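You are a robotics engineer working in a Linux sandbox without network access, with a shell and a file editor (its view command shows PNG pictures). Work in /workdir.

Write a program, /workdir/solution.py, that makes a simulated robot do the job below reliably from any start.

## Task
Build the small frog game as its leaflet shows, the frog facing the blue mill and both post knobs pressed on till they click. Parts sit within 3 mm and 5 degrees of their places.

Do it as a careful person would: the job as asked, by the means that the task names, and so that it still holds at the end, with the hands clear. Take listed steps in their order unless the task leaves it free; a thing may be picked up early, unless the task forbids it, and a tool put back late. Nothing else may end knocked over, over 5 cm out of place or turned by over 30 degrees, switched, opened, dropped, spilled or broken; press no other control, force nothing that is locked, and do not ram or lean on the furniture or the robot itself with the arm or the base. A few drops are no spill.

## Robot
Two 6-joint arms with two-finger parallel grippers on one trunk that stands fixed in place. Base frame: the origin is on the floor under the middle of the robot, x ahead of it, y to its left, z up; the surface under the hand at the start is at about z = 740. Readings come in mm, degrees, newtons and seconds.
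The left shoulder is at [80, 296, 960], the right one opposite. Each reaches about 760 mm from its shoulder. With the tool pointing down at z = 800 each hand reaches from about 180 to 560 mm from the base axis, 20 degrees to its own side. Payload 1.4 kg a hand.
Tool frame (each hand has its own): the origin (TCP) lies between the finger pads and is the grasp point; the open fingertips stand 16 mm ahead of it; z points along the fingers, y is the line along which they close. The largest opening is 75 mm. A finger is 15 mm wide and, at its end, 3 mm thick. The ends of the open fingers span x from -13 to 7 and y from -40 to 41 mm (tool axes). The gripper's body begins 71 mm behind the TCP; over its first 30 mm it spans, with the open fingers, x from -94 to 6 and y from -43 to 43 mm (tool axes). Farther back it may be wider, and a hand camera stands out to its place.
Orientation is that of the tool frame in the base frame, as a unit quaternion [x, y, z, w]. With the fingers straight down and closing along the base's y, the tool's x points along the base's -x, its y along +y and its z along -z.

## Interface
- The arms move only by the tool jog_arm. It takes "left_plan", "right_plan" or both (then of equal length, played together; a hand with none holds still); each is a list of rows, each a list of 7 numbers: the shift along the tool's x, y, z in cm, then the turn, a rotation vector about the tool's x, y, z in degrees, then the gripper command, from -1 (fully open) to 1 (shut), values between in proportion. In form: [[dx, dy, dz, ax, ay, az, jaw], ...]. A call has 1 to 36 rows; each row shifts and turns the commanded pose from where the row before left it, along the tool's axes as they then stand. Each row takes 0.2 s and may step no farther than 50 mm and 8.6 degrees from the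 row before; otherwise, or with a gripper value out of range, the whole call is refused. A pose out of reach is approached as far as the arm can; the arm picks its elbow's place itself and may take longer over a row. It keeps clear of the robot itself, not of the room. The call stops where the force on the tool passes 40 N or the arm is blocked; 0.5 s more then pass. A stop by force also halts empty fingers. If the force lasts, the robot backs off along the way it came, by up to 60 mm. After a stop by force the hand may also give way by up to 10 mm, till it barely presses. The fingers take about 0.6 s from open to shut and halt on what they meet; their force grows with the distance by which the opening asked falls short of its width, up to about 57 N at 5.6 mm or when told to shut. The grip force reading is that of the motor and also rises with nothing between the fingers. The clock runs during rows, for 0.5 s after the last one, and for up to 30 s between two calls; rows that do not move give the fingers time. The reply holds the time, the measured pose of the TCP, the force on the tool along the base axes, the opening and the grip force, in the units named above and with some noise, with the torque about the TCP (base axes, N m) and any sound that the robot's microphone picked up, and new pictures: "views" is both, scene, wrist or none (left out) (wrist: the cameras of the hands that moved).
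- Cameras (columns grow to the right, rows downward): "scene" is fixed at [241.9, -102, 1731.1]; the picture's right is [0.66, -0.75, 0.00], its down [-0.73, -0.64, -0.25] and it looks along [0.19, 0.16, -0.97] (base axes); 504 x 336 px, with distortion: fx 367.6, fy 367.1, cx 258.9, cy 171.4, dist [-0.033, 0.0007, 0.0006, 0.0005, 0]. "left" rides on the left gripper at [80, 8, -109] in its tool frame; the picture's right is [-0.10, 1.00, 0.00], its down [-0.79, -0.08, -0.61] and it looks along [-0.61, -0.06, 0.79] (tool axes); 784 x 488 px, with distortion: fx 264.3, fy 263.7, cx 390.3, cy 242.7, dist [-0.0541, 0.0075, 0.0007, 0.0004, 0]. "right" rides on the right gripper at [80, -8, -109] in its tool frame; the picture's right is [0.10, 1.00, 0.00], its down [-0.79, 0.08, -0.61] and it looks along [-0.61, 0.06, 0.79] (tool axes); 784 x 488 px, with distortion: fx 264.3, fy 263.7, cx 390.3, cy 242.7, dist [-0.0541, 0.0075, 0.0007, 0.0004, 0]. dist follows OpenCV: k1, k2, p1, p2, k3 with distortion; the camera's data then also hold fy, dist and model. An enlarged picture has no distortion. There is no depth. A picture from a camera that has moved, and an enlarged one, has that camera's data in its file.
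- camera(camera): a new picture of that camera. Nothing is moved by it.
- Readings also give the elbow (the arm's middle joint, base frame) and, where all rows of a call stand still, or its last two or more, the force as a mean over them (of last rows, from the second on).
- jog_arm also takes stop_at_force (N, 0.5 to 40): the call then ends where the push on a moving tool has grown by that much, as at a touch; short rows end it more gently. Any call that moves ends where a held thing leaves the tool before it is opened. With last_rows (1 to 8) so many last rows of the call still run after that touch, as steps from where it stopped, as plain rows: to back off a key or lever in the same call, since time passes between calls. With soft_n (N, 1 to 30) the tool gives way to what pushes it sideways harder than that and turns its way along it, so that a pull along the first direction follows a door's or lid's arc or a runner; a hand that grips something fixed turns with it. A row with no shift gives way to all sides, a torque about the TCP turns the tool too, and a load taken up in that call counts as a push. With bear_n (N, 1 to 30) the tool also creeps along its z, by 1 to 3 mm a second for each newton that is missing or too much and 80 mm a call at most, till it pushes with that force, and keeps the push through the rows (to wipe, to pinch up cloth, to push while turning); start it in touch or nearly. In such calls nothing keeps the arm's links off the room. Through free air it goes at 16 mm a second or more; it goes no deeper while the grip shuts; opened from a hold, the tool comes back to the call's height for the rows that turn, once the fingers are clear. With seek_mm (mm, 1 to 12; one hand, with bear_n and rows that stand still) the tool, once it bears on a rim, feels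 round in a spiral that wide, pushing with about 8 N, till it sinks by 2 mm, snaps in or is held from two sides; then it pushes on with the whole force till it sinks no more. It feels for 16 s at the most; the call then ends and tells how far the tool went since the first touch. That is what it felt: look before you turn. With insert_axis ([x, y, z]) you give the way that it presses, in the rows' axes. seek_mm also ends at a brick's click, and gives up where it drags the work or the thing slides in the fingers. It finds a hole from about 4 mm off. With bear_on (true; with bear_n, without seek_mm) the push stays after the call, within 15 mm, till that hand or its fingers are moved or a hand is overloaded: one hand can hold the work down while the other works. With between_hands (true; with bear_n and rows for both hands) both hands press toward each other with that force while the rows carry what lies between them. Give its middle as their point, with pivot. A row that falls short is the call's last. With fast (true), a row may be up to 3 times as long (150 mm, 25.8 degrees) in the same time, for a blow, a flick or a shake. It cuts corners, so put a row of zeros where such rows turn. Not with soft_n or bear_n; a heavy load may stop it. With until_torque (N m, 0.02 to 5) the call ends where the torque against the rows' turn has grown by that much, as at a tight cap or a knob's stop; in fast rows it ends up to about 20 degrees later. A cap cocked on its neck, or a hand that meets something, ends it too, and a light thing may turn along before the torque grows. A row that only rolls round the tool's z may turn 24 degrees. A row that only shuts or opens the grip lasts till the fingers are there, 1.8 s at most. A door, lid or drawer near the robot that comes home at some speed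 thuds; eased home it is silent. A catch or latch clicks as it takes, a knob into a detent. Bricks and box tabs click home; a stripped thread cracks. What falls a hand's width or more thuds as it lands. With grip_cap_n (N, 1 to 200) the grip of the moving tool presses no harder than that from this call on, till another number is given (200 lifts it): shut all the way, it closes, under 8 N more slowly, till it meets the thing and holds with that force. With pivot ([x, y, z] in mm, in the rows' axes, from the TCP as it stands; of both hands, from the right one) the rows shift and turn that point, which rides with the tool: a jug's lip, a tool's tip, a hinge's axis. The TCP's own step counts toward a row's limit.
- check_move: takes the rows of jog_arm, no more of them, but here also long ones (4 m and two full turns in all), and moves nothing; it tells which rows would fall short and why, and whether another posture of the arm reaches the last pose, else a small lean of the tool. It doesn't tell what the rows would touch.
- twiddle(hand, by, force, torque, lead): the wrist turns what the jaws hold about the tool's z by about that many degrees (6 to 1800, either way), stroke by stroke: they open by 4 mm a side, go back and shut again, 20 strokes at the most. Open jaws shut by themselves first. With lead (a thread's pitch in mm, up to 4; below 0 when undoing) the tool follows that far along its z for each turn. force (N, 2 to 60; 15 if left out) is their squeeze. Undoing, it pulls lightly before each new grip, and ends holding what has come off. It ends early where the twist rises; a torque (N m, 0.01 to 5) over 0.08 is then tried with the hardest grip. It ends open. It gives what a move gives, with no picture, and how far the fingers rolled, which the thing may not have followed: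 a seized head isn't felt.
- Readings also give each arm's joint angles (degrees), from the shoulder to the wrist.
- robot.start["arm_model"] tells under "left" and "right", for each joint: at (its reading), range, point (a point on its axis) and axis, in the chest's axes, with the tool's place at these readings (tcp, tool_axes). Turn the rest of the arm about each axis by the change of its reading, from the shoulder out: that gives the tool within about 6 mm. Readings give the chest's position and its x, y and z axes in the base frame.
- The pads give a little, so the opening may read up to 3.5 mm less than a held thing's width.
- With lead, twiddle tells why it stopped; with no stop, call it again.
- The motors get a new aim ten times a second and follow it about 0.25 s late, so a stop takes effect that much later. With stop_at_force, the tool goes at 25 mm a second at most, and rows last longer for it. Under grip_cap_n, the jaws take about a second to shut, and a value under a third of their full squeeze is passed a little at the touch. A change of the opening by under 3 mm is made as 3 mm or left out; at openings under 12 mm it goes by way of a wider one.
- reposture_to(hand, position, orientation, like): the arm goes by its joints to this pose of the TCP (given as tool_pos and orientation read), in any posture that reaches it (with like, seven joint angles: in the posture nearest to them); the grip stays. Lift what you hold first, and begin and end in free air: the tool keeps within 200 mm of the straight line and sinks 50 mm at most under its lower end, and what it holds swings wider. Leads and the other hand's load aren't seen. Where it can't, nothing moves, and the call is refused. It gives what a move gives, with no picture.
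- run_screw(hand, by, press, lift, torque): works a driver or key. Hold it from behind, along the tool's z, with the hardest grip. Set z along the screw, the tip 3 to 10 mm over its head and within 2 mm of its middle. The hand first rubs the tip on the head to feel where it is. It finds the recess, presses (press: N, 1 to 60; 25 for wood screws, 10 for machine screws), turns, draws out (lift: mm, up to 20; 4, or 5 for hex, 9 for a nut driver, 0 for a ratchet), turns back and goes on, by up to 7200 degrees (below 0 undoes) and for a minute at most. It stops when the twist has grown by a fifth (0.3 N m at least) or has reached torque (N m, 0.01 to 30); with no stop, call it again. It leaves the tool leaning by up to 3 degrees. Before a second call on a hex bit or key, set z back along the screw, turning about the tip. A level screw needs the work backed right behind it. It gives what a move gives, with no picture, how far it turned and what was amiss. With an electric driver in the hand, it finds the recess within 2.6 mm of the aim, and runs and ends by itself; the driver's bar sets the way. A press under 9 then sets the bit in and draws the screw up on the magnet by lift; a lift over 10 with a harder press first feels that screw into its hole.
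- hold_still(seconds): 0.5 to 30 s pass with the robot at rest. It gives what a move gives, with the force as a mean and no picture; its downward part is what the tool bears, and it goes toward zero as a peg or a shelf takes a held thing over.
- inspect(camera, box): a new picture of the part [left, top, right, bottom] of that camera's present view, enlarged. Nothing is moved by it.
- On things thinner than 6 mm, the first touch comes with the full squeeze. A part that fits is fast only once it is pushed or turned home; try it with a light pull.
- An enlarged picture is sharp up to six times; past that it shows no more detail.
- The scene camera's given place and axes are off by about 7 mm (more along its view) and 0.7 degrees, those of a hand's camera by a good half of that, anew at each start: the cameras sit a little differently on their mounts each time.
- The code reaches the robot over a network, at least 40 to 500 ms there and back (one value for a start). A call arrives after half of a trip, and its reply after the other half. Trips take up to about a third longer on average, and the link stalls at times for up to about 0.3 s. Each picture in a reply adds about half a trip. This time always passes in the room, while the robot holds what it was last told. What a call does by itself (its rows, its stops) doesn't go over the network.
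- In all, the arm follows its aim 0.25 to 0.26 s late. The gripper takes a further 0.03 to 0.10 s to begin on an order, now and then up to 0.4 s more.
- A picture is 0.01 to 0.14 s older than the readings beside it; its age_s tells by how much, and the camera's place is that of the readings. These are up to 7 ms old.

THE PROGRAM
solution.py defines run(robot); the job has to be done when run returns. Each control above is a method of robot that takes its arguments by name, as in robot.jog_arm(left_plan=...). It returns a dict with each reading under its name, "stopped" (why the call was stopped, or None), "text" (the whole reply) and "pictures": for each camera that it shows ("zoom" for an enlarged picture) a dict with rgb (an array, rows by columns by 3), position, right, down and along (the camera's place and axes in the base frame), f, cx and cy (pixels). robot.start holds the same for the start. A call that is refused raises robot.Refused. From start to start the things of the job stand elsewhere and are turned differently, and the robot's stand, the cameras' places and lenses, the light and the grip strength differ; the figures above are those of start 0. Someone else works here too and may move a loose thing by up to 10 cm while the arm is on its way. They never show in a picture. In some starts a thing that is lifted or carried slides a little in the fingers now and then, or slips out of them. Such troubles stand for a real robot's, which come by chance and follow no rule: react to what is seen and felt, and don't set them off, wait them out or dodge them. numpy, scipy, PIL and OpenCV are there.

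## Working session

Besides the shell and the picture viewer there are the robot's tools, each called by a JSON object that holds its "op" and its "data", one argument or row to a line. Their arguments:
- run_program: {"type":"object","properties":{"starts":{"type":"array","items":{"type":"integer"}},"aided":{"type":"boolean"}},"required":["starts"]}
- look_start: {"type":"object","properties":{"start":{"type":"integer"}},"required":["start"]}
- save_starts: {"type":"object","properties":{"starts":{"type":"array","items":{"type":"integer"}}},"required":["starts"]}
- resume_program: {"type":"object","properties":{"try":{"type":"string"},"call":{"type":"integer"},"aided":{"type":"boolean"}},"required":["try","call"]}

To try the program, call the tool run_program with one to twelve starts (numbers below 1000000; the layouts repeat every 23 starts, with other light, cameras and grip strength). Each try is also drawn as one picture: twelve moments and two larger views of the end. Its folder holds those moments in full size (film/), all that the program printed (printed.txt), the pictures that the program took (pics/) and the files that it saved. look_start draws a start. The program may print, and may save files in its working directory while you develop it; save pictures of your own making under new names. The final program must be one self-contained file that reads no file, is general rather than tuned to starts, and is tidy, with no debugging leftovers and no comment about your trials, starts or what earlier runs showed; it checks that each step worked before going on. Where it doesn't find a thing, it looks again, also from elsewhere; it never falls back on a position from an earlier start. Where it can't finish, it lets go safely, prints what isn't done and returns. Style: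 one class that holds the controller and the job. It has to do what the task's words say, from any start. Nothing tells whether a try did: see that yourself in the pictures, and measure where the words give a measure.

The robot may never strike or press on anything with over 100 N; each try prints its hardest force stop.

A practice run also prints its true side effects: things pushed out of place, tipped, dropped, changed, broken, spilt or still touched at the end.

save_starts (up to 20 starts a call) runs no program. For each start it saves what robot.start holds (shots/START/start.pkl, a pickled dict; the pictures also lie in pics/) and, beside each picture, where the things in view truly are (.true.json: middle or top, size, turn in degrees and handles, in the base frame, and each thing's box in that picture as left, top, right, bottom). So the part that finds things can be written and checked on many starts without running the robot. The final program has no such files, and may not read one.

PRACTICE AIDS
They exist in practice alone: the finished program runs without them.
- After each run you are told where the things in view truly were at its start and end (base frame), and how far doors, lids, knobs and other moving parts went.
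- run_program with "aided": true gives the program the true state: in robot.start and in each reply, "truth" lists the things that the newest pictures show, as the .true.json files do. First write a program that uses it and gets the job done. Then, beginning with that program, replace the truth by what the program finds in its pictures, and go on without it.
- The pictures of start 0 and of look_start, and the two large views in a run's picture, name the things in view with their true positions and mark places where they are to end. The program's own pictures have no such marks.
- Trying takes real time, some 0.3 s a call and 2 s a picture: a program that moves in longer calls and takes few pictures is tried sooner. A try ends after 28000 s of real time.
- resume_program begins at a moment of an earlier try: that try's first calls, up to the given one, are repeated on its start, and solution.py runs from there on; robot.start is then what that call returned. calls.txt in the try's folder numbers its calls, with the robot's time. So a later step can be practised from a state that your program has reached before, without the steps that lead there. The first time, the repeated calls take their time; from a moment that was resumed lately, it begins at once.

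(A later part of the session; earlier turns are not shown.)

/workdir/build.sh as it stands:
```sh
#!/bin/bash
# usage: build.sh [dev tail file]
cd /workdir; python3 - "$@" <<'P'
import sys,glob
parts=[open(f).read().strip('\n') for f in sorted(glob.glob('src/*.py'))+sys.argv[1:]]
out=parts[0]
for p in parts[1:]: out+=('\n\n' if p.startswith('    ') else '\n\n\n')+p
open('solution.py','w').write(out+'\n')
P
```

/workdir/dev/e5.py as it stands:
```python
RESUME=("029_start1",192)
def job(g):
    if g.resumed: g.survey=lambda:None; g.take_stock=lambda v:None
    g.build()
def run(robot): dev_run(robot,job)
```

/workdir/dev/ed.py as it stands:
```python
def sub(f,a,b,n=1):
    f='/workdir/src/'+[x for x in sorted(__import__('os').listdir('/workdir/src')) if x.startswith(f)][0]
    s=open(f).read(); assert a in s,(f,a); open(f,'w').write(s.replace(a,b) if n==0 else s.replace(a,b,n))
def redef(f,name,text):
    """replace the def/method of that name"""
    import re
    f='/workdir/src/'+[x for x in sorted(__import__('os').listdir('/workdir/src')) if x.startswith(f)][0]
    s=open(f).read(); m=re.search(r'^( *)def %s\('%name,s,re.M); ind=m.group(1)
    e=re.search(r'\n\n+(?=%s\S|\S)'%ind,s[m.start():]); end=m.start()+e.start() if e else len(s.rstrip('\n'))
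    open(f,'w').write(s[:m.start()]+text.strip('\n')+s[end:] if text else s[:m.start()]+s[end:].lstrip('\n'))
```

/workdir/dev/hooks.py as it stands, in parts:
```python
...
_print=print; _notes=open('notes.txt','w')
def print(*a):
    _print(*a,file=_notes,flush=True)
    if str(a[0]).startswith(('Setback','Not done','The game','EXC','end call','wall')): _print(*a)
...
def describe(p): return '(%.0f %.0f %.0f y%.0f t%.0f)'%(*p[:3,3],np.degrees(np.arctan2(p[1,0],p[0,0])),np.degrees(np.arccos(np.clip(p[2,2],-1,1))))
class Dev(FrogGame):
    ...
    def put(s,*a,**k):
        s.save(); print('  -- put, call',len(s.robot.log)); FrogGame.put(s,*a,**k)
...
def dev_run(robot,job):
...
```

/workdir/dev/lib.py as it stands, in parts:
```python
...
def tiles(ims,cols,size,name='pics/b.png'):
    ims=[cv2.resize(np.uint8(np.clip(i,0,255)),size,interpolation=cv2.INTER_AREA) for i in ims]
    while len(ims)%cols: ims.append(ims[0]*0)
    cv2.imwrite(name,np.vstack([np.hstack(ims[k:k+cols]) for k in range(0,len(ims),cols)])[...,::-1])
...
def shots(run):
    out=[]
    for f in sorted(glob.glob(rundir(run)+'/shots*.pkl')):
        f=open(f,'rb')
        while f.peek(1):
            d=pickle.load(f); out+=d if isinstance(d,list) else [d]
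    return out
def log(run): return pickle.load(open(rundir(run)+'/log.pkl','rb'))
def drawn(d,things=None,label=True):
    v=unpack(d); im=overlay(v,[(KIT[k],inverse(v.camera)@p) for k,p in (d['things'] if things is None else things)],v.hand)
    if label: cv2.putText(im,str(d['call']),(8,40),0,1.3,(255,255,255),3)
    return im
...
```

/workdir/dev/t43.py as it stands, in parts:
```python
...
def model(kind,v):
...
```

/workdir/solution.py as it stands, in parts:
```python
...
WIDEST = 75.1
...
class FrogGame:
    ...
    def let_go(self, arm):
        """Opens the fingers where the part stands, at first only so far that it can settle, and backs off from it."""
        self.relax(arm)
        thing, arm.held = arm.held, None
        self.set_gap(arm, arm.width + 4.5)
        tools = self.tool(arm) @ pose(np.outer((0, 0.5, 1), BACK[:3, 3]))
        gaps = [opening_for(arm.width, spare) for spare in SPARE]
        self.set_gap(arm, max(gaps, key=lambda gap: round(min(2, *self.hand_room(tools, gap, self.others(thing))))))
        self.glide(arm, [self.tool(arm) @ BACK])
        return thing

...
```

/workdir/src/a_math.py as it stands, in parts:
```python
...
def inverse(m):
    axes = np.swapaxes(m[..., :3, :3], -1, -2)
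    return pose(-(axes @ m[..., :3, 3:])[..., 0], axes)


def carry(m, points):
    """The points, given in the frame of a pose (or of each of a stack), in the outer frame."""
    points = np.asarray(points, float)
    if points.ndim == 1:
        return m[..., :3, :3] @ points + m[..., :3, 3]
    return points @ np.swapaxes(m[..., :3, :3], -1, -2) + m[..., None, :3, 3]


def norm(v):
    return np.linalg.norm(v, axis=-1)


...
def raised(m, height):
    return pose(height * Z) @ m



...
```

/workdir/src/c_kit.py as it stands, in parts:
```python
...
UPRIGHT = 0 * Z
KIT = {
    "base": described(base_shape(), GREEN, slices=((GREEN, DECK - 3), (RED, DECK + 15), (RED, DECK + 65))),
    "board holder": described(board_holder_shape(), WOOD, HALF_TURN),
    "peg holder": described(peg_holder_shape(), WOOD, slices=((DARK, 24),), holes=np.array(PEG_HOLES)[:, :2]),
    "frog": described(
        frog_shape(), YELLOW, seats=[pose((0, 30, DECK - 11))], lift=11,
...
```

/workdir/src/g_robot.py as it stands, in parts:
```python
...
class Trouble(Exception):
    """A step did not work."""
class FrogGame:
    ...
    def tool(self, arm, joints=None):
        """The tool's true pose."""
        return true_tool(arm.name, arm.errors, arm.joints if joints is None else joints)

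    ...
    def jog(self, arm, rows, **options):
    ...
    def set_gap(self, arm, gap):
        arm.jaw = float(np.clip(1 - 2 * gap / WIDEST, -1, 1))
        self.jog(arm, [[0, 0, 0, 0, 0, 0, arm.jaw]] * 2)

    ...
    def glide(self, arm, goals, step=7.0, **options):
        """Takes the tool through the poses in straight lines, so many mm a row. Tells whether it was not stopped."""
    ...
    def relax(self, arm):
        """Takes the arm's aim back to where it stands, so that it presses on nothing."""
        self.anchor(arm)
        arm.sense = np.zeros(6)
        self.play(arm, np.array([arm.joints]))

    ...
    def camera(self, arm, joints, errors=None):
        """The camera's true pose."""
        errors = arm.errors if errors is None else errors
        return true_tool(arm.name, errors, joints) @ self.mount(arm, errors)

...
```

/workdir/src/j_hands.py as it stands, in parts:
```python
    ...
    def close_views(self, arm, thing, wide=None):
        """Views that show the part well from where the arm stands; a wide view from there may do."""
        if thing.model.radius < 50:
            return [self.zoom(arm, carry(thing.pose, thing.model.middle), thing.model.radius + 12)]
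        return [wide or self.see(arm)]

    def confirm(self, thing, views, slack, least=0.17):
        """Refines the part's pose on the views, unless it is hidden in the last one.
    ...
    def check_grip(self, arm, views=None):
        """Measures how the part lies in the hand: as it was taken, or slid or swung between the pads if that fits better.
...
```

{"op": "resume_program", "data": {
  "try": "043_start140",
  "call": 234,
  "aided": true
}}

```text
start 140: the program ran to its end; ended at 580 s after 68 calls; force stops 0; side effects: none; picture: runs/044_start140/film.png
truly, at the start (base frame, mm): small frog game base middle [399.0, 40.0, 818.0], turned -90.0 degrees; brass frog middle [382.0, -233.0, 759.0], turned 20.0 degrees; blue mill middle [531.0, -266.0, 753.0], turned -105.0 degrees; yellow bridge middle [217.0, -116.0, 760.0], turned -101.0 degrees; sloping side board middle [415.0, 202.0, 785.0], turned -5.0 degrees; yellow bridge middle [461.0, -224.0, 760.0], turned 45.0 degrees; sloping side board middle [418.0, 240.0, 785.0], turned -5.0 degrees; lettered back board middle [421.0, 278.0, 794.0], turned -5.0 degrees; top rail middle [259.0, 16.0, 746.0], turned -91.0 degrees; yellow sun middle [453.0, -105.0, 757.0], turned -83.0 degrees; post knob middle [468.0, 330.0, 753.0], turned 112.0 degrees; post knob middle [232.0, 175.0, 753.0], turned -18.0 degrees; peg holder middle [365.0, -160.0, 752.0], turned -90.0 degrees; board holder middle [418.0, 240.0, 754.0], turned -5.0 degrees; frog game leaflet middle [710.0, -3.0, 873.0], turned -93.0 degrees
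truly, at the end (base frame, mm): small frog game base middle [399.0, 40.0, 818.0], turned -90.0 degrees; brass frog middle [423.0, 39.0, 797.0], turned -90.0 degrees; blue mill middle [348.0, 41.0, 807.0], turned -90.0 degrees; yellow bridge middle [349.0, 97.0, 794.0], turned 90.0 degrees; sloping side board middle [415.0, 202.0, 785.0], turned -5.0 degrees; yellow bridge middle [349.0, -18.0, 794.0], turned 90.0 degrees; sloping side board middle [418.0, 240.0, 785.0], turned -5.0 degrees; lettered back board middle [421.0, 278.0, 794.0], turned -5.0 degrees; top rail middle [259.0, 16.0, 746.0], turned -91.0 degrees; yellow sun middle [453.0, -105.0, 757.0], turned -83.0 degrees; post knob middle [468.0, 330.0, 753.0], turned 112.0 degrees; post knob middle [232.0, 175.0, 753.0], turned -18.0 degrees; board holder middle [418.0, 240.0, 754.0], turned -5.0 degrees; peg holder middle [365.0, -160.0, 752.0], turned -90.0 degrees; piston wing nut middle [380.0, 570.0, 751.0], turned -90.0 degrees; brass follower middle [290.0, 600.0, 745.0], turned -90.0 degrees
down {'centre': [359.0, -253.0, 760.0], 'size': [46.0, 12.0, 40.0], 'yaw': -1.0, 'tilt': 2, 'foot_top_z': [740.0, 780.0]} tool [ 354.1 -249.8  776.4] 45.0 [1.3, 2.9, 1.6]
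relaxed {'centre': [359.0, -253.0, 760.0], 'size': [46.0, 12.0, 40.0], 'yaw': -1.0, 'tilt': 2, 'foot_top_z': [740.0, 781.0]} tool [ 354.6 -250.4  777. ] 45.0 [-1.9, -1.3, -0.2]
open1 {'centre': [359.0, -253.0, 760.0], 'size': [46.0, 12.0, 40.0], 'yaw': -1.0, 'tilt': 1, 'foot_top_z': [740.0, 780.0]} tool [ 354.5 -250.   777. ] 52.2 [0.4, -0.8, 0.3]
open2 {'centre': [359.0, -252.0, 760.0], 'size': [46.0, 12.0, 40.0], 'yaw': -1.0, 'tilt': 0, 'foot_top_z': [740.0, 780.0]} tool [ 354.5 -249.7  776.9] 61.9 [-1.3, -0.2, 0.0]
back {'centre': [359.0, -252.0, 760.0], 'size': [46.0, 12.0, 40.0], 'yaw': -1.0, 'tilt': 0, 'foot_top_z': [740.0, 780.0]} tool [ 357.3 -234.3  801.6] 61.9 [-0.7, 0.0, -1.1]
down {'centre': [349.0, 97.0, 794.0], 'size': [46.0, 12.0, 40.0], 'yaw': 90.0, 'tilt': 0, 'foot_top_z': [774.0, 814.0]} tool [344.8  91.5 810.1] 11.2 [-1.6, -0.1, 2.0]
relaxed {'centre': [349.0, 97.0, 794.0], 'size': [46.0, 12.0, 40.0], 'yaw': 90.0, 'tilt': 0, 'foot_top_z': [774.0, 814.0]} tool [344.8  91.7 810.7] 11.2 [0.9, 0.7, 0.6]
open1 {'centre': [349.0, 97.0, 794.0], 'size': [46.0, 12.0, 40.0], 'yaw': 90.0, 'tilt': 0, 'foot_top_z': [774.0, 814.0]} tool [344.6  91.8 810.6] 18.0 [-1.7, -1.4, -0.4]
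open2 {'centre': [349.0, 97.0, 794.0], 'size': [46.0, 12.0, 40.0], 'yaw': 90.0, 'tilt': 0, 'foot_top_z': [774.0, 814.0]} tool [344.9  91.6 810.6] 28.1 [-0.9, 0.2, -0.7]
back {'centre': [349.0, 97.0, 794.0], 'size': [46.0, 12.0, 40.0], 'yaw': 90.0, 'tilt': 0, 'foot_top_z': [774.0, 814.0]} tool [345.   85.6 837.3] 28.1 [0.2, 0.9, -0.9]
end call 302 t=579 cpu=20
wall 372 mem 294
```

```bash
cd /workdir && export OMP_NUM_THREADS=1; cat > dev/e20.py <<'E'
RESUME=("043_start140",234)
def job(g):
    arm=[a for a in g.arms.values() if a.held][0]; th=arm.held
    def tilt():
        o=g.robot.camera(camera=arm.name); m=carry(th.pose,th.model.middle)
        t=min([t for t in o['truth'] if 'bridge' in t['name']],key=lambda t:norm(np.array(t['centre'])-m)); return '%s/%d'%(t['tilt'],t['foot_top_z'][0]-740)
    KIT['bridge'].rests=[(UPRIGHT,0)]
    class Done(Exception): pass
    def let_go(a):
        out=[mode,tilt()]
        if mode=='cap': g.jog(a,[[0,0,0,0,0,0,1]]*2,grip_cap_n=3); out+=[a.gap,g.reply[a.name+'_finger_force'],tilt()]
        g.relax(a); out.append(tilt()); a.held=None
        g.set_gap(a,a.width+4.5); out.append(tilt()); _print(*out,describe(th.pose),describe(g.tool(a)))
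        if int(out[-1].split('/')[0])>12: raise Done()
        g.jog(a,[[0,0,0,0,0,0,a.jaw]],grip_cap_n=200); g.confirm(th,g.close_views(a,th),4); at=inverse(g.tool(a))@th.pose; g.set_gap(a,0); a.held=th; g.glide(a,[raised(g.tool(a),30)]); g.check_grip(a); raise Trouble('next')
    g.let_go=let_go
    try:
        for k in range(16):
            mode='cap' if k<9 else 'plain'; g.setbacks=0; g.bare=g.bare&(np.random.rand(*g.bare.shape)>.0002)
            try: g.put(th,True)
            except Trouble as e:
                if str(e)!='next': raise
    except Done: pass
def run(robot): dev_run(robot,job)
E
./build.sh dev/hooks.py dev/e20.py; tail -n 3 /tmp/t21.txt
```

```text
17 25s 12 bridR w18 c9.3 t20/20 >(520,-348,0) | sideR w8 c6.6 t48/48 | sunL w10 c7.7 t64/64
21 21s 13 bridR w46 c4.0 t8/8 | bridR w12 c12.9 t14/14 >(512,-260,89) | bridR w12 c5.9 t50/40 | sideL w8 c7.1 t0/0 >(260,116,0) | backL w8 c6.0 t40/40 | railL w24 c5.9 t40/40 | sunR w40 c3.7 t37/37
22 58s 15 bridR w12 c8.1 t32/32 >(440,-396,0) | bridR w18 c24.8 t6/6 >(479,-383,89) | bridR w46 c10.0 t42/48 >(412,-392,0) | PULL 28
```

{"op": "resume_program", "data": {
  "try": "043_start140",
  "call": 234,
  "aided": true
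}}

```text
start 140: the program ran to its end; ended at 919 s after 326 calls; force stops 0; side effects: fg bridge0 is still touched; picture: runs/045_start140/film.png
truly, at the start (base frame, mm): small frog game base middle [399.0, 40.0, 818.0], turned -90.0 degrees; brass frog middle [382.0, -233.0, 759.0], turned 20.0 degrees; blue mill middle [531.0, -266.0, 753.0], turned -105.0 degrees; yellow bridge middle [217.0, -116.0, 760.0], turned -101.0 degrees; sloping side board middle [415.0, 202.0, 785.0], turned -5.0 degrees; yellow bridge middle [461.0, -224.0, 760.0], turned 45.0 degrees; sloping side board middle [418.0, 240.0, 785.0], turned -5.0 degrees; lettered back board middle [421.0, 278.0, 794.0], turned -5.0 degrees; top rail middle [259.0, 16.0, 746.0], turned -91.0 degrees; yellow sun middle [453.0, -105.0, 757.0], turned -83.0 degrees; post knob middle [468.0, 330.0, 753.0], turned 112.0 degrees; post knob middle [232.0, 175.0, 753.0], turned -18.0 degrees; peg holder middle [365.0, -160.0, 752.0], turned -90.0 degrees; board holder middle [418.0, 240.0, 754.0], turned -5.0 degrees; frog game leaflet middle [710.0, -3.0, 873.0], turned -93.0 degrees
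truly, at the end (base frame, mm): small frog game base middle [399.0, 40.0, 818.0], turned -90.0 degrees; brass frog middle [423.0, 39.0, 797.0], turned -90.0 degrees; blue mill middle [348.0, 41.0, 807.0], turned -90.0 degrees; yellow bridge middle [334.0, -244.0, 788.0], turned -29.0 degrees; sloping side board middle [415.0, 202.0, 785.0], turned -5.0 degrees; yellow bridge middle [349.0, -18.0, 794.0], turned 90.0 degrees; sloping side board middle [418.0, 240.0, 785.0], turned -5.0 degrees; lettered back board middle [421.0, 278.0, 794.0], turned -5.0 degrees; top rail middle [259.0, 16.0, 746.0], turned -91.0 degrees; yellow sun middle [453.0, -105.0, 757.0], turned -83.0 degrees; post knob middle [468.0, 330.0, 753.0], turned 112.0 degrees; post knob middle [232.0, 175.0, 753.0], turned -18.0 degrees; peg holder middle [365.0, -160.0, 752.0], turned -90.0 degrees; board holder middle [418.0, 240.0, 754.0], turned -5.0 degrees; piston wing nut middle [380.0, 570.0, 751.0], turned -90.0 degrees; brass follower middle [290.0, 600.0, 745.0], turned -90.0 degrees
cap 3/0 45.7 7.3 3/0 3/0 1/0 (460 -247 741 y171 t0) (458 -255 778 y82 t148)
cap 1/0 45.7 6.8 1/0 1/1 0/0 (490 -252 740 y27 t0) (487 -246 778 y-63 t148)
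cap 1/0 45.7 7.0 0/0 0/0 0/0 (489 -253 740 y27 t0) (486 -247 779 y-63 t148)
cap 1/0 45.7 6.8 0/0 0/0 0/0 (486 -248 742 y175 t1) (486 -255 780 y86 t148)
cap 0/0 45.7 7.0 0/0 0/0 0/0 (488 -248 743 y176 t0) (487 -256 781 y87 t148)
cap 0/0 45.7 6.9 0/0 0/0 0/0 (448 -259 742 y179 t0) (448 -265 781 y90 t148)
cap 0/0 45.7 7.1 0/0 0/0 0/0 (322 -247 742 y-34 t0) (325 -242 781 y-123 t148)
cap 2/0 45.7 6.8 2/0 2/0 0/0 (462 -256 742 y10 t2) (459 -251 780 y-81 t148)
cap 1/0 45.7 6.4 1/0 1/0 2/0 (335 -241 743 y170 t2) (335 -248 781 y79 t147)
plain 1/0 1/1 0/0 (348 -251 744 y30 t1) (344 -245 782 y-60 t147)
plain 0/0 0/0 1/0 (342 -249 744 y163 t1) (341 -257 783 y73 t147)
plain 1/0 1/0 2/0 (495 -247 742 y178 t0) (495 -254 783 y88 t148)
plain 2/0 2/0 3/0 (328 -249 743 y-30 t0) (331 -241 783 y-120 t148)
plain 4/0 4/0 1/0 (326 -249 746 y-30 t1) (328 -243 784 y-122 t147)
plain 2/0 2/0 1/0 (326 -250 744 y-29 t1) (330 -244 785 y-120 t147)
plain 1/0 1/0 1/0 (328 -249 743 y-30 t0) (331 -243 785 y-120 t148)
end call 560 t=918 cpu=74
wall 566 mem 343
```

```bash
cd /workdir && export OMP_NUM_THREADS=1; cat > dev/t96.py <<'E'
exec(open('dev/lib.py').read())
ims=[]
for r,c in (('043_start140',222),('043_start140',290),('043_start146',408),('043_start146',493)):
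    st,L=log(r); prev=None; n=0
    for i in range(c+10,c+40):
        nm,k,o,aim=L[i]; h='left' if 'left_plan' in k else 'right' if 'right_plan' in k else None
        if h and k[h+'_plan'][0][6]<1 and n==0: n=i
    for i in range(n-3,n+3):
        nm,k,o,aim=L[i]; h='left' if 'left_plan' in k else 'right'
        print(r,i+1,o[h+'_tool_pos'],np.round(Rotation.from_quat(o[h+'_orientation']).as_matrix()[:,2],3),o[h+'_finger_gap'],o[h+'_finger_force'],o[h+'_ft_force'],o.get('heard'))
    Z_=[d for d in shots(r) if d['dist'] is None]; a=[d for d in Z_ if d['call']<n][-1]; b=[d for d in Z_ if d['call']>n][0]; ims+=[drawn(a),drawn(b)]
tiles(ims,4,(400,400))
E
python3 dev/t96.py
```

```text
043_start140 242 [360.1, -230.9, 776.3] [-0.01 -0.52 -0.86] 45.0 55.9 [-3.0, -2.6, 2.0] None
043_start140 243 [359.8, -228.9, 776.3] [-0.01 -0.52 -0.86] 45.0 55.8 [0.0, -1.5, 2.2] None
043_start140 244 [360.2, -229.8, 777.0] [-0.01 -0.52 -0.86] 45.0 55.6 [-1.9, -1.9, -0.2] None
043_start140 245 [360.5, -229.5, 777.1] [-0.01 -0.52 -0.86] 52.2 0.0 [-1.5, -0.2, -0.5] None
043_start140 246 [360.5, -229.5, 777.1] [-0.01 -0.52 -0.86] 61.9 0.0 [0.3, -0.2, -1.2] None
043_start140 247 [365.1, -213.1, 802.7] [-0.   -0.52 -0.85] 61.9 0.1 [0.7, -0.4, -1.5] None
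043_start140 309 [473.1, -276.0, 780.6] [ 0.26  0.7  -0.67] 45.0 56.3 [0.3, -1.5, 2.6] None
043_start140 310 [474.1, -276.0, 780.5] [ 0.26  0.7  -0.67] 45.0 56.5 [0.5, -0.7, 1.8] None
043_start140 311 [474.0, -276.3, 781.4] [ 0.26  0.7  -0.67] 45.0 56.5 [-1.5, 0.7, 0.2] None
043_start140 312 [475.0, -277.3, 781.4] [ 0.26  0.7  -0.67] 51.1 0.0 [-0.3, -1.0, 0.1] None
043_start140 313 [474.7, -277.2, 781.4] [ 0.26  0.7  -0.67] 61.9 0.0 [-0.8, -0.1, -1.1] None
043_start140 314 [468.8, -297.1, 800.7] [ 0.26  0.7  -0.67] 61.9 0.2 [-0.3, 0.8, -1.7] None
043_start146 428 [348.8, 154.0, 780.5] [ 0.41  0.37 -0.83] 45.0 56.8 [0.3, -0.4, 2.9] None
043_start146 429 [348.9, 153.9, 780.3] [ 0.41  0.38 -0.83] 45.0 57.4 [-0.2, 0.9, 3.5] None
043_start146 430 [350.0, 154.8, 781.0] [ 0.41  0.38 -0.83] 45.0 56.8 [0.9, -2.6, -0.7] None
043_start146 431 [350.1, 154.4, 781.0] [ 0.41  0.38 -0.83] 51.1 0.1 [0.0, 0.2, 0.7] None
043_start146 432 [350.3, 154.1, 780.8] [ 0.41  0.38 -0.83] 62.0 0.1 [-0.7, -0.2, 1.1] None
043_start146 433 [340.2, 140.7, 804.1] [ 0.41  0.37 -0.83] 62.0 0.0 [0.4, -0.3, -1.1] None
043_start146 514 [354.1, 157.4, 782.3] [ 0.38  0.41 -0.83] 45.0 56.7 [0.7, -1.1, 1.7] None
043_start146 515 [354.2, 157.9, 782.2] [ 0.38  0.41 -0.83] 45.0 57.1 [1.2, -0.3, 2.5] None
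043_start146 516 [354.2, 158.9, 783.0] [ 0.38  0.41 -0.83] 45.0 57.2 [-0.4, 0.8, -2.6] None
043_start146 517 [354.4, 159.4, 783.3] [ 0.38  0.41 -0.83] 51.1 0.0 [-0.2, 0.2, 0.3] None
043_start146 518 [354.5, 159.3, 783.1] [ 0.38  0.41 -0.83] 62.0 0.0 [-0.3, 0.4, -1.1] None
043_start146 519 [346.0, 145.6, 807.6] [ 0.38  0.41 -0.83] 62.0 0.1 [0.5, 0.3, -1.0] None
```

```bash
cd /workdir && export OMP_NUM_THREADS=1; cat > /tmp/e.py <<'E'
exec(open('/workdir/dev/ed.py').read())
redef('g','set_gap','''    def set_gap(self, arm, gap, newtons=200):
        arm.jaw = float(np.clip(1 - 2 * gap / WIDEST, -1, 1))
        self.jog(arm, [[0, 0, 0, 0, 0, 0, arm.jaw]] * 2, grip_cap_n=newtons)
''')
sub('j','''        """Opens the fingers where the part stands, at first only so far that it can settle, and backs off from it."""''','''        """Eases the grip where the part stands, opens at first only so far that it can settle, and backs off from it."""''')
sub('j','''        self.set_gap(arm, arm.width + 4.5)
''','''        for gap in (0, arm.width + 4.5):
            self.set_gap(arm, gap, 3)
''')
E
python3 /tmp/e.py; sed -n 120,130p src/g_robot.py; ./build.sh dev/hooks.py dev/e5.py; python3 -c "import ast;ast.parse(open('/workdir/solution.py').read())"; df -h /workdir | tail -1; du -sh runs
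```

```text
        arm.bias = np.clip(arm.bias + rate * np.linalg.solve(stretching(wanted), wanted - arm.joints), -1.5, 1.5)

    def set_gap(self, arm, gap, newtons=200):
        arm.jaw = float(np.clip(1 - 2 * gap / WIDEST, -1, 1))
        self.jog(arm, [[0, 0, 0, 0, 0, 0, arm.jaw]] * 2, grip_cap_n=newtons)

    # ------------------------------------------------------------ keeping clear

    def others(self, *things):
        return [other for other in self.things if all(other is not thing for thing in things)]

/dev/vda        252G  6.9G   75G   9% /
5.2G	runs
```

{"op": "run_program", "data": {
  "starts": [175,181,179,174,172,177,183,176]
}}

```text
start 175: the program ran to its end; ended at 1145 s after 617 calls; force stops 0; side effects: none; picture: runs/046_start175/film.png
truly, at the start (base frame, mm): small frog game base middle [498.0, 0.0, 818.0], turned -89.0 degrees; brass frog middle [367.0, -255.0, 764.0], turned 40.0 degrees; blue mill middle [640.0, -27.0, 753.0], turned 160.0 degrees; yellow bridge middle [509.0, -229.0, 760.0], turned -135.0 degrees; sloping side board middle [500.0, 149.0, 785.0], turned 3.0 degrees; yellow bridge middle [446.0, -240.0, 760.0], turned 167.0 degrees; sloping side board middle [498.0, 187.0, 785.0], turned 3.0 degrees; lettered back board middle [496.0, 225.0, 794.0], turned 3.0 degrees; top rail middle [369.0, 24.0, 746.0], turned 89.0 degrees; yellow sun middle [645.0, -245.0, 766.0], turned 52.0 degrees; post knob middle [476.0, 278.0, 753.0], turned -144.0 degrees; post knob middle [372.0, 178.0, 753.0], turned -57.0 degrees; peg holder middle [465.0, -160.0, 752.0], turned -90.0 degrees; brass follower middle [390.0, 600.0, 745.0], turned -90.0 degrees; piston wing nut middle [480.0, 570.0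, 751.0], turned -90.0 degrees; piston spacer middle [390.0, 700.0, 752.0], turned -90.0 degrees
truly, at the end (base frame, mm): small frog game base middle [413.0, -7.0, 818.0], turned -88.0 degrees; brass frog middle [438.0, -6.0, 797.0], turned -89.0 degrees; blue mill middle [363.0, -9.0, 807.0], turned 91.0 degrees; yellow bridge middle [364.0, -66.0, 794.0], turned -88.0 degrees; sloping side board middle [417.0, -106.0, 820.0], turned 1.0 degrees; yellow bridge middle [362.0, 50.0, 794.0], turned -89.0 degrees; sloping side board middle [410.0, 92.0, 820.0], turned 2.0 degrees; lettered back board middle [498.0, -5.0, 829.0], turned -88.0 degrees; top rail middle [497.0, -5.0, 881.0], turned 92.0 degrees; yellow sun middle [497.0, -5.0, 903.0], turned 92.0 degrees; post knob middle [500.0, -104.0, 901.0], turned -158.0 degrees; post knob middle [495.0, 94.0, 901.0], turned 72.0 degrees; peg holder middle [465.0, -160.0, 752.0], turned -90.0 degrees; board holder middle [498.0, 188.0, 754.0], turned 3.0 degrees
Setback: the rail is not where it was
The game is built.
end call 617 t=1145 cpu=370
wall 1709 mem 364

start 181: the program ran to its end; ended at 1161 s after 606 calls; force stops 0; side effects: none; picture: runs/046_start181/film.png
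truly, at the start (base frame, mm): small frog game base middle [505.0, -80.0, 818.0], turned -90.0 degrees; brass frog middle [421.0, -326.0, 764.0], turned 98.0 degrees; blue mill middle [316.0, -354.0, 753.0], turned -177.0 degrees; yellow bridge middle [374.0, -44.0, 766.0], turned 179.0 degrees; sloping side board middle [451.0, 120.0, 785.0], turned 4.0 degrees; yellow bridge middle [647.0, -138.0, 760.0], turned 79.0 degrees; sloping side board middle [449.0, 158.0, 785.0], turned 4.0 degrees; lettered back board middle [446.0, 195.0, 794.0], turned 4.0 degrees; top rail middle [362.0, -80.0, 746.0], turned -90.0 degrees; yellow sun middle [637.0, -186.0, 766.0], turned -161.0 degrees; post knob middle [335.0, 134.0, 753.0], turned -66.0 degrees; post knob middle [317.0, 17.0, 753.0], turned 57.0 degrees; brass follower middle [390.0, 500.0, 745.0], turned -90.0 degrees; piston spacer middle [390.0, 600.0, 752.0], turned -90.0 degrees; piston wing nut middle [480.0, 470.0, 751.0], turned -90.0 degrees; peg holder middle [465.0, -260.0, 752.0], turned -90.0 degrees
truly, at the end (base frame, mm): small frog game base middle [478.0, -79.0, 818.0], turned -92.0 degrees; brass frog middle [503.0, -80.0, 797.0], turned -92.0 degrees; blue mill middle [428.0, -78.0, 807.0], turned -92.0 degrees; yellow bridge middle [430.0, -19.0, 794.0], turned 88.0 degrees; sloping side board middle [481.0, 19.0, 820.0], turned -2.0 degrees; yellow bridge middle [425.0, -136.0, 794.0], turned 88.0 degrees; sloping side board middle [473.0, -179.0, 820.0], turned -2.0 degrees; lettered back board middle [562.0, -83.0, 829.0], turned 88.0 degrees; top rail middle [562.0, -82.0, 881.0], turned 88.0 degrees; yellow sun middle [561.0, -77.0, 911.0], turned -92.0 degrees; post knob middle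 [565.0, 17.0, 901.0], turned -96.0 degrees; post knob middle [558.0, -181.0, 901.0], turned -149.0 degrees; brass follower middle [390.0, 500.0, 745.0], turned -90.0 degrees; peg holder middle [465.0, -260.0, 752.0], turned -90.0 degrees; piston wing nut middle [480.0, 470.0, 751.0], turned -90.0 degrees; board holder middle [457.0, 105.0, 754.0], turned 2.0 degrees
Setback: the sun is not where it was
The game is built.
end call 606 t=1161 cpu=381
wall 1742 mem 539

start 179: the program ran to its end; ended at 4184 s after 2097 calls; force stops 0; side effects: none; picture: runs/046_start179/film.png
truly, at the start (base frame, mm): small frog game base middle [555.0, 20.0, 818.0], turned -90.0 degrees; brass frog middle [552.0, -201.0, 764.0], turned -124.0 degrees; blue mill middle [652.0, -219.0, 753.0], turned -89.0 degrees; yellow bridge middle [434.0, 36.0, 746.0], turned -92.0 degrees; sloping side board middle [556.0, 192.0, 785.0], turned 17.0 degrees; yellow bridge middle [416.0, -241.0, 760.0], turned -113.0 degrees; sloping side board middle [545.0, 228.0, 785.0], turned 17.0 degrees; lettered back board middle [534.0, 264.0, 794.0], turned 17.0 degrees; top rail middle [400.0, 42.0, 746.0], turned -90.0 degrees; yellow sun middle [702.0, -15.0, 766.0], turned -155.0 degrees; post knob middle [406.0, 330.0, 753.0], turned 95.0 degrees; post knob middle [401.0, 279.0, 753.0], turned 126.0 degrees; board holder middle [545.0, 228.0, 754.0], turned 17.0 degrees; peg holder middle [533.0, -140.0, 752.0], turned -91.0 degrees
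truly, at the end (base frame, mm): small frog game base middle [555.0, 20.0, 818.0], turned -90.0 degrees; brass frog middle [552.0, -201.0, 764.0], turned -124.0 degrees; blue mill middle [652.0, -219.0, 753.0], turned -89.0 degrees; yellow bridge middle [434.0, 36.0, 746.0], turned -92.0 degrees; sloping side board middle [556.0, 192.0, 785.0], turned 17.0 degrees; yellow bridge middle [416.0, -241.0, 760.0], turned -113.0 degrees; sloping side board middle [545.0, 228.0, 785.0], turned 17.0 degrees; lettered back board middle [534.0, 264.0, 794.0], turned 17.0 degrees; top rail middle [400.0, 42.0, 746.0], turned -90.0 degrees; yellow sun middle [702.0, -15.0, 766.0], turned -155.0 degrees; post knob middle [406.0, 330.0, 753.0], turned 95.0 degrees; post knob middle [401.0, 279.0, 753.0], turned 126.0 degrees; board holder middle [545.0, 228.0, 754.0], turned 17.0 degrees; brass follower middle [440.0, 600.0, 745.0], turned -90.0 degrees; peg holder middle [533.0, -140.0, 752.0], turned -91.0 degrees; piston wing nut middle [530.0, 570.0, 751.0], turned -90.0 degrees
Setback: not found: bridge, side board, knob, knob, sun
Setback: not found: frog, bridge, knob, knob, sun
Setback: not found: bridge, side board, back board, knob, knob, sun
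Setback: not found: back board, knob, knob, sun
Setback: not found: frog, bridge, bridge, back board, knob, knob
Setback: not found: bridge, side board, knob, knob, sun
Setback: not found: frog, bridge, side board, side board, rail, knob, sun
Setback: not found: frog, bridge, side board, side board, knob, knob
Setback: not found: side board, rail, knob, knob, sun
Setback: not found: frog, rail, knob, knob, sun
Setback: not found: side board, side board, back board, knob, knob, sun
Setback: not found: side board, side board, back board, sun
Not done: frog, mill, bridge, bridge, side board, side board, back board, rail, knob, knob, sun
end call 2097 t=4184 cpu=1919
wall 5183 mem 393

start 174: the program ran to its end; ended at 954 s after 512 calls; force stops 0; side effects: none; picture: runs/046_start174/film.png
truly, at the start (base frame, mm): small frog game base middle [455.0, 20.0, 818.0], turned -90.0 degrees; brass frog middle [443.0, -230.0, 764.0], turned -100.0 degrees; blue mill middle [602.0, 8.0, 753.0], turned 105.0 degrees; yellow bridge middle [523.0, -189.0, 765.0], turned -107.0 degrees; sloping side board middle [503.0, 172.0, 785.0], turned 5.0 degrees; yellow bridge middle [606.0, -231.0, 760.0], turned -144.0 degrees; sloping side board middle [500.0, 210.0, 785.0], turned 5.0 degrees; lettered back board middle [496.0, 248.0, 794.0], turned 5.0 degrees; top rail middle [310.0, 51.0, 746.0], turned -85.0 degrees; yellow sun middle [354.0, -234.0, 766.0], turned 104.0 degrees; post knob middle [517.0, 324.0, 753.0], turned -25.0 degrees; post knob middle [431.0, 312.0, 753.0], turned 17.0 degrees; board holder middle [500.0, 210.0, 754.0], turned 5.0 degrees; peg holder middle [415.0, -145.0, 752.0], turned -90.0 degrees
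truly, at the end (base frame, mm): small frog game base middle [455.0, 20.0, 818.0], turned -90.0 degrees; brass frog middle [480.0, 19.0, 797.0], turned -90.0 degrees; blue mill middle [406.0, 21.0, 807.0], turned 90.0 degrees; yellow bridge middle [405.0, -38.0, 794.0], turned -90.0 degrees; sloping side board middle [455.0, -79.0, 820.0], turned 0.0 degrees; yellow bridge middle [405.0, 78.0, 794.0], turned -91.0 degrees; sloping side board middle [455.0, 118.0, 820.0], turned 0.0 degrees; lettered back board middle [539.0, 20.0, 829.0], turned -90.0 degrees; top rail middle [540.0, 20.0, 881.0], turned -90.0 degrees; yellow sun middle [540.0, 20.0, 903.0], turned 90.0 degrees; post knob middle [539.0, 119.0, 901.0], turned -35.0 degrees; post knob middle [539.0, -79.0, 901.0], turned -96.0 degrees; peg holder middle [415.0, -145.0, 752.0], turned -90.0 degrees; board holder middle [499.0, 210.0, 754.0], turned 5.0 degrees; brass follower middle [340.0, 600.0, 745.0], turned -90.0 degrees; piston wing nut middle [430.0, 570.0, 751.0], turned -90.0 degrees
Setback: the frog has slipped out of the fingers
The game is built.
end call 512 t=954 cpu=316
wall 1485 mem 494

start 172: the program ran to its end; ended at 1531 s after 712 calls; force stops 0; side effects: none; picture: runs/046_start172/film.png
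truly, at the start (base frame, mm): small frog game base middle [505.0, 20.0, 818.0], turned -90.0 degrees; brass frog middle [504.0, -232.0, 764.0], turned 14.0 degrees; blue mill middle [646.0, -91.0, 753.0], turned -65.0 degrees; yellow bridge middle [432.0, -254.0, 760.0], turned -83.0 degrees; sloping side board middle [552.0, 197.0, 785.0], turned -2.0 degrees; yellow bridge middle [316.0, -121.0, 760.0], turned 106.0 degrees; sloping side board middle [553.0, 235.0, 785.0], turned -2.0 degrees; lettered back board middle [554.0, 273.0, 794.0], turned -2.0 degrees; top rail middle [371.0, 20.0, 746.0], turned -92.0 degrees; yellow sun middle [588.0, -135.0, 752.0], turned 7.0 degrees; post knob middle [324.0, -23.0, 753.0], turned 60.0 degrees; post knob middle [467.0, 341.0, 753.0], turned 172.0 degrees; peg holder middle [465.0, -160.0, 752.0], turned -90.0 degrees; board holder middle [553.0, 235.0, 754.0], turned -2.0 degrees
truly, at the end (base frame, mm): small frog game base middle [419.0, 20.0, 818.0], turned -90.0 degrees; brass frog middle [444.0, 20.0, 797.0], turned -90.0 degrees; blue mill middle [369.0, 20.0, 807.0], turned 90.0 degrees; yellow bridge middle [369.0, 77.0, 794.0], turned 90.0 degrees; sloping side board middle [420.0, 118.0, 820.0], turned -1.0 degrees; yellow bridge middle [369.0, -38.0, 794.0], turned -90.0 degrees; sloping side board middle [419.0, -79.0, 820.0], turned 0.0 degrees; lettered back board middle [503.0, 18.0, 829.0], turned -90.0 degrees; top rail middle [503.0, 19.0, 881.0], turned 90.0 degrees; yellow sun middle [504.0, 19.0, 903.0], turned 90.0 degrees; post knob middle [502.0, -80.0, 901.0], turned 95.0 degrees; post knob middle [503.0, 118.0, 901.0], turned -170.0 degrees; peg holder middle [465.0, -160.0, 752.0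], turned -90.0 degrees; board holder middle [553.0, 236.0, 754.0], turned -2.0 degrees
Setback: no hand can get at the sun
Setback: the sun cannot be got at as it seems to lie
Setback: the sun is not where it was
The game is built.
end call 712 t=1531 cpu=444
wall 2120 mem 698

start 177: the program ran to its end; ended at 1033 s after 534 calls; force stops 0; side effects: none; picture: runs/046_start177/film.png
truly, at the start (base frame, mm): small frog game base middle [432.0, -98.0, 818.0], turned 176.0 degrees; brass frog middle [407.0, -356.0, 764.0], turned 64.0 degrees; blue mill middle [570.0, -382.0, 753.0], turned -122.0 degrees; yellow bridge middle [216.0, -263.0, 746.0], turned 50.0 degrees; sloping side board middle [457.0, 52.0, 785.0], turned -6.0 degrees; yellow bridge middle [226.0, -323.0, 760.0], turned -161.0 degrees; sloping side board middle [461.0, 90.0, 785.0], turned -6.0 degrees; lettered back board middle [465.0, 128.0, 794.0], turned -6.0 degrees; top rail middle [267.0, -59.0, 746.0], turned -93.0 degrees; yellow sun middle [520.0, -314.0, 766.0], turned -145.0 degrees; post knob middle [261.0, 107.0, 753.0], turned -8.0 degrees; post knob middle [494.0, 202.0, 753.0], turned 58.0 degrees; peg holder middle [365.0, -260.0, 752.0], turned -90.0 degrees; piston wing nut middle [380.0, 470.0, 751.0], turned -90.0 degrees; brass follower middle [290.0, 500.0, 745.0], turned -90.0 degrees; piston spacer middle [290.0, 600.0, 752.0], turned -90.0 degrees
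truly, at the end (base frame, mm): small frog game base middle [432.0, -98.0, 818.0], turned 176.0 degrees; brass frog middle [431.0, -123.0, 797.0], turned 176.0 degrees; blue mill middle [437.0, -48.0, 807.0], turned -4.0 degrees; yellow bridge middle [493.0, -52.0, 794.0], turned -5.0 degrees; sloping side board middle [333.0, -91.0, 820.0], turned -94.0 degrees; yellow bridge middle [378.0, -44.0, 794.0], turned 177.0 degrees; sloping side board middle [531.0, -104.0, 820.0], turned -94.0 degrees; lettered back board middle [428.0, -182.0, 829.0], turned -4.0 degrees; top rail middle [426.0, -182.0, 881.0], turned 176.0 degrees; yellow sun middle [425.0, -182.0, 903.0], turned 176.0 degrees; post knob middle [328.0, -175.0, 901.0], turned 26.0 degrees; post knob middle [525.0, -189.0, 901.0], turned 31.0 degrees; peg holder middle [365.0, -260.0, 752.0], turned -90.0 degrees; brass follower middle [290.0, 500.0, 745.0], turned -90.0 degrees; piston wing nut middle [380.0, 470.0, 751.0], turned -90.0 degrees; piston spacer middle [290.0, 600.0, 752.0], turned -90.0 degrees
The game is built.
end call 534 t=1033 cpu=303
wall 1554 mem 419

start 183: the program ran to its end; ended at 1483 s after 710 calls; force stops 0; side effects: none; picture: runs/046_start183/film.png
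truly, at the start (base frame, mm): small frog game base middle [455.0, -130.0, 818.0], turned -90.0 degrees; brass frog middle [444.0, -407.0, 764.0], turned -41.0 degrees; blue mill middle [574.0, -336.0, 753.0], turned 107.0 degrees; yellow bridge middle [329.0, -190.0, 746.0], turned 70.0 degrees; sloping side board middle [368.0, 22.0, 785.0], turned 9.0 degrees; yellow bridge middle [581.0, -228.0, 760.0], turned 76.0 degrees; sloping side board middle [362.0, 60.0, 785.0], turned 9.0 degrees; lettered back board middle [357.0, 98.0, 794.0], turned 9.0 degrees; top rail middle [293.0, -133.0, 746.0], turned -96.0 degrees; yellow sun middle [558.0, -405.0, 766.0], turned 65.0 degrees; post knob middle [530.0, 145.0, 753.0], turned 156.0 degrees; peg holder middle [415.0, -310.0, 752.0], turned -90.0 degrees; board holder middle [362.0, 60.0, 754.0], turned 9.0 degrees
truly, at the end (base frame, mm): small frog game base middle [455.0, -126.0, 818.0], turned -89.0 degrees; brass frog middle [480.0, -125.0, 797.0], turned -89.0 degrees; blue mill middle [405.0, -127.0, 807.0], turned 91.0 degrees; yellow bridge middle [405.0, -68.0, 794.0], turned 91.0 degrees; sloping side board middle [458.0, -225.0, 820.0], turned 1.0 degrees; yellow bridge middle [406.0, -185.0, 794.0], turned -89.0 degrees; sloping side board middle [453.0, -27.0, 820.0], turned 1.0 degrees; lettered back board middle [539.0, -124.0, 829.0], turned 91.0 degrees; top rail middle [538.0, -124.0, 881.0], turned 91.0 degrees; yellow sun middle [538.0, -123.0, 903.0], turned 91.0 degrees; post knob middle [537.0, -26.0, 901.0], turned -160.0 degrees; post knob middle [541.0, -224.0, 901.0], turned -158.0 degrees; brass follower middle [340.0, 450.0, 745.0], turned -90.0 degrees; peg holder middle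 [415.0, -310.0, 752.0], turned -90.0 degrees; piston spacer middle [340.0, 550.0, 752.0], turned -90.0 degrees; scrap tray middle [550.0, 420.0, 753.0], turned -90.0 degrees
Setback: the bridge is not where it was
Setback: the back board does not go into its place
The game is built.
end call 710 t=1482 cpu=445
wall 2078 mem 535

start 176: the program ran to its end; ended at 1109 s after 507 calls; force stops 0; side effects: none; picture: runs/046_start176/film.png
truly, at the start (base frame, mm): small frog game base middle [450.0, -111.0, 818.0], turned -91.0 degrees; brass frog middle [420.0, -412.0, 764.0], turned 44.0 degrees; blue mill middle [607.0, -211.0, 753.0], turned -131.0 degrees; yellow bridge middle [279.0, -251.0, 763.0], turned 28.0 degrees; sloping side board middle [474.0, 62.0, 785.0], turned -8.0 degrees; yellow bridge middle [578.0, -346.0, 760.0], turned -178.0 degrees; sloping side board middle [479.0, 100.0, 785.0], turned -8.0 degrees; lettered back board middle [484.0, 138.0, 794.0], turned -8.0 degrees; top rail middle [303.0, -148.0, 746.0], turned -78.0 degrees; yellow sun middle [344.0, -389.0, 766.0], turned 167.0 degrees; post knob middle [299.0, 60.0, 753.0], turned -28.0 degrees; post knob middle [366.0, 82.0, 753.0], turned 33.0 degrees; brass follower middle [340.0, 450.0, 745.0], turned -90.0 degrees; peg holder middle [415.0, -310.0, 752.0], turned -90.0 degrees; piston wing nut middle [430.0, 420.0, 751.0], turned -90.0 degrees; piston spacer middle [340.0, 550.0, 752.0], turned -90.0 degrees
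truly, at the end (base frame, mm): small frog game base middle [451.0, -111.0, 818.0], turned -91.0 degrees; brass frog middle [476.0, -111.0, 797.0], turned -91.0 degrees; blue mill middle [400.0, -110.0, 807.0], turned -91.0 degrees; yellow bridge middle [401.0, -53.0, 794.0], turned -90.0 degrees; sloping side board middle [452.0, -12.0, 820.0], turned -1.0 degrees; yellow bridge middle [400.0, -169.0, 794.0], turned -91.0 degrees; sloping side board middle [450.0, -210.0, 820.0], turned -1.0 degrees; lettered back board middle [535.0, -111.0, 829.0], turned 89.0 degrees; top rail middle [535.0, -112.0, 881.0], turned 89.0 degrees; yellow sun middle [535.0, -112.0, 903.0], turned 89.0 degrees; post knob middle [536.0, -13.0, 901.0], turned -94.0 degrees; post knob middle [533.0, -211.0, 901.0], turned -122.0 degrees; peg holder middle [415.0, -310.0, 752.0], turned -90.0 degrees; piston wing nut middle [430.0, 420.0, 751.0], turned -90.0 degrees; scrap tray middle [550.0, 420.0, 753.0], turned -90.0 degrees; board holder middle [478.0, 97.0, 754.0], turned -8.0 degrees
The game is built.
end call 507 t=1109 cpu=313
wall 1605 mem 335
```

```bash
cd /workdir && export OMP_NUM_THREADS=1; head -30 runs/046_start179/notes.txt | cut -c1-420; grep -h "^survey" runs/04[0-6]*/notes.txt | awk '{printf "%s/%s/%s ", $2,$3,$4}'; echo; sed -n 300,357p src/g_robot.py; sed -n '/def tour/,$p' src/g_robot.py
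```

```text
survey 26 11 164 [0, 0, 0, 1, 1, 1, 1, 1, 1, 1, 1] 219.8
spot knob 0.45 [395. 323. 743.]
spot bridge 0.42 [ 413. -235.  755.]
spot bridge 0.42 [ 413. -235.  755.]
spot mill 0.19 [ 660. -207.  747.]
spot back board 0.15 [502. 304. 792.]
spot frog 0.1 [ 561. -186.  767.]
spot side board 0.08 [550. 204. 785.]
spot side board 0.07 [587. 248. 767.]
spot back board 0.02 [236.   3. 787.]
spot bridge 0.39 [428.  41. 746.]
spot side board 0.17 [509. 192. 816.]
spot side board 0.07 [603. 288. 769.]
spot knob 0.04 [356. 332. 751.]
spot back board 0.7 [555. 336. 782.]
spot knob 0.41 [419. 353. 756.]
spot side board 0.08 [495. 217. 770.]
spot side board 0.06 [614. 213. 725.]
spot back board 0.05 [360. 237. 784.]
stock base(549 28 818 y-89 t0) rail(394 48 746 y91 t0) peg holder(529 -134 752 y-90 t0) knob(395 323 753 y-8 t178) bridge(413 -235 760 y68 t1) bridge(428 41 749 y90 t99) back board(555 336 786 y-160 t12) knob(419 353 754 y53 t3) missing ['frog', 'mill', 'side board', 'side board', 'sun']
  -- search, call 130
spot mill 0.78 [ 650. -208.  751.]
spot frog 0.52 [ 550. -193.  766.]
spot side board 0.37 [552. 226. 782.]
spot sun 0.11 [431.  57. 783.]
spot side board 0.1 [538. 203. 774.]
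spot knob 0.07 [384. 293. 744.]
spot sun 0.04 [445.  18. 771.]
spot side board 0.19 [563. 166. 797.]
spot back board 0.03 [346. 346. 783.]
20/18/46 20/20/116 20/19/143 20/18/23 20/19/59 20/18/37 21/18/25 20/18/82 20/18/58 20/17/46 20/19/88 22/16/38 20/17/80 21/18/29 20/19/55 20/19/55 20/16/34 20/18/28 20/17/45 20/18/66 20/19/114 20/16/49 20/19/94 20/19/127 20/19/90 20/19/58 20/18/26 20/17/57 20/18/66 20/17/63 21/18/36 20/18/53 20/18/36 20/17/98 20/19/106 20/18/71 20/19/48 26/11/164 20/18/21 20/18/74 
        if rough.share > 0.25:
            arm.mount = inverse(fit(model, pose(rough.pose[:3, 3]), sights, 3, (8, 0.4), 900).pose) @ arm.mount

    def explain(self, story):
        """The arms' errors and the base's last place that best explain these sightings, each with the number of its place."""
        sightings = Record(**{key: np.array([vars(s)[key] for s in story]) for key in vars(story[0])})
        _, firsts, sightings.place = np.unique(sightings.place, return_index=True, return_inverse=True)
        groups = [(arm, rows_of(sightings, sightings.hand == hand)) for hand, arm in self.arms.items() if hand in sightings.hand]
        doubt = np.r_[[1.3, 1, 1, 2.5, 2.5, 2.5], [12, 7, 5, 0.6, 1.2, 1.0], [1, 1, 1, 0.4, 0.4, 0.4]]
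        middle, split = pose(60 * Z), 18 * len(groups)

        def bases(values):
            places = values[split:].reshape(-1, 3)
            return pose(np.c_[places[:, :2], np.full(len(places), TABLE)], turn(places[:, 2:] * Z))

        def misses(values):
            out = []
            for (arm, group), errors in zip(groups, values[:split].reshape(-1, 18)):
                seen = self.camera(arm, group.joints, errors) @ group.seen
                out += [(offset(bases(values)[group.place] @ middle, seen @ middle) / np.repeat((0.6, 0.15), 3)).ravel(), errors / doubt]
            return np.concatenate(out)

        firsts = [self.camera(self.arms[story[k].hand], story[k].joints) @ story[k].seen for k in firsts]
        start = np.r_[np.ravel([arm.errors for arm, _ in groups]), np.ravel([(*at[:2, 3], heading(at)) for at in firsts])]
        solution = least_squares(misses, start, loss="soft_l1", f_scale=2.0, x_scale="jac", max_nfev=14)
        return Record(story=story, cost=solution.cost + 60 * len(firsts) - 70 * len(story), base=bases(solution.x)[-1],
                      errors=list(zip([arm for arm, _ in groups], solution.x[:split].reshape(-1, 18))))

    def calibrate(self, view):
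        """Uses the base in this view to calibrate the arms, allowing for its having been moved or mistaken."""
        at = self.find_base(view)
        if at is None:
            return
        self.base = self.base or self.add("base", at)
        place = self.sightings[-1].place if self.sightings else 0
        story = self.sightings + [Record(hand=view.arm.name, joints=view.joints, seen=inverse(view.camera) @ at, place=place)]
        stories = [story]
        if place:
            stories.append([Record(**{**vars(s), "place": min(s.place, place - 1)}) for s in story])
        if apart(at, self.base.pose)[0] > 12:
            stories.append(story[:-1] + [Record(**{**vars(story[-1]), "place": place + 1})])
            stories += [story[:k] + story[k + 1:] for k in range(len(story))[-3:]]
        best = min(map(self.explain, stories), key=lambda explanation: explanation.cost)
        for arm, errors in best.errors:
            arm.errors = errors
        self.sightings, self.base.pose = best.story, best.base
        self.misfit = best.cost + 70 * len(best.story) - 60; self.base_moves = [s.place for s in best.story]  # DEV

    def move_base(self, at):
        for thing in self.things:
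            if thing.seat is not None:
                thing.pose = at @ inverse(self.base.pose) @ thing.pose
        self.base.pose = at

    def add(self, kind, at):
        self.things.append(Record(kind=kind, model=KIT[kind], pose=at, seat=None))
        return self.things[-1]

    def tour(self, points, times, most=8, arms=None, elbow=180):
        """Moves from lookout to lookout till each point has been seen so many times, from different sides.

        At each it yields the arm and how well each point shows from there. The elbow is bent by so many degrees at most.
        """
        lacking, earlier = np.full(len(points), float(times)), []
        for _ in range(most):
            best = None
            for arm in arms or self.arms.values():
                joints = self.lookouts(arm)[self.lookouts(arm)[:, 2] < elbow]
                quality, ways = self.seen_from(arm, joints, points)
                gains = np.minimum(quality, lacking)
                for old_quality, old_ways in earlier:
                    gains *= 1 - np.minimum(2 * old_quality, 0.9) * ramp((ways * old_ways).sum(-1), 0.85, 0.97)
                whim = self.random.uniform(0, min(self.setbacks, 3) / 10, len(joints))
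                gains = gains.sum(1) * (1 - 0.002 * np.abs(joints - arm.joints).max(1) - whim)
                for k in np.argsort(-gains)[:25]:
                    eye = self.camera(arm, joints[k])[:3, 3]
                    shown = ~np.any([hidden(t.model, carry(inverse(t.pose), eye), carry(inverse(t.pose), points))
                                     for t in self.things if t.model.radius > 80 and t.pose[2, 2] > 0.9] + [quality[k] == 0], 0)
                    gain = gains[k] * (quality[k] * lacking * shown).sum() / max((quality[k] * lacking).sum(), 1e-6)
                    if best is None or gain > best[0]:
                        best = gain, arm, joints[k], quality[k] * shown, ways[k].copy()
            gain, arm, joints, quality, ways = best
            if gain < 0.15:
                return
            self.travel(arm, joints)
            useful = quality * (lacking > 0.1)
            lacking = np.maximum(lacking - np.minimum(2 * quality, 1), 0)
            earlier.append((quality, ways))
            yield arm, useful

    def survey(self):
        """Calibrates both arms on the base and returns wide views of the whole table."""
        views = []
        grid = table_grid(50).reshape(-1, 3)
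        for arm in self.arms.values():
            self.travel(arm, PARKED[arm.name] + (0, 10, -10, -15, 0, 0))
            self.calibrate_mount(arm)
        for arm in self.arms.values():
            self.park(arm.other)
            side = grid[(grid[:, 0] > 180) & (grid[:, 0] < 720) & (np.abs(grid[:, 1] - SHOULDER[arm.name][1] * 0.6) < 290)]
            for _ in self.tour(side, 3, most=6, arms=[arm]):
                views.append(self.see(arm))
                self.calibrate(views[-1])
            if self.base is None:
                continue
            corners = carry(self.base.pose, [(x, y, DECK + 35) for x in (-70, 70) for y in (-70, 50)])
            for count, elbow in ((6, 180), (8, 28)):
                lacking = max(count - sum(s.hand == arm.name for s in self.sightings), 2)
                for _ in self.tour(corners, lacking, lacking, [arm], elbow):
                    views.append(self.see(arm))
                    self.calibrate(views[-1])
        if self.base is None:
            raise Trouble("the base is not in sight")
        for view in views:
            view.camera = self.camera(view.arm, view.joints)
        return views
```

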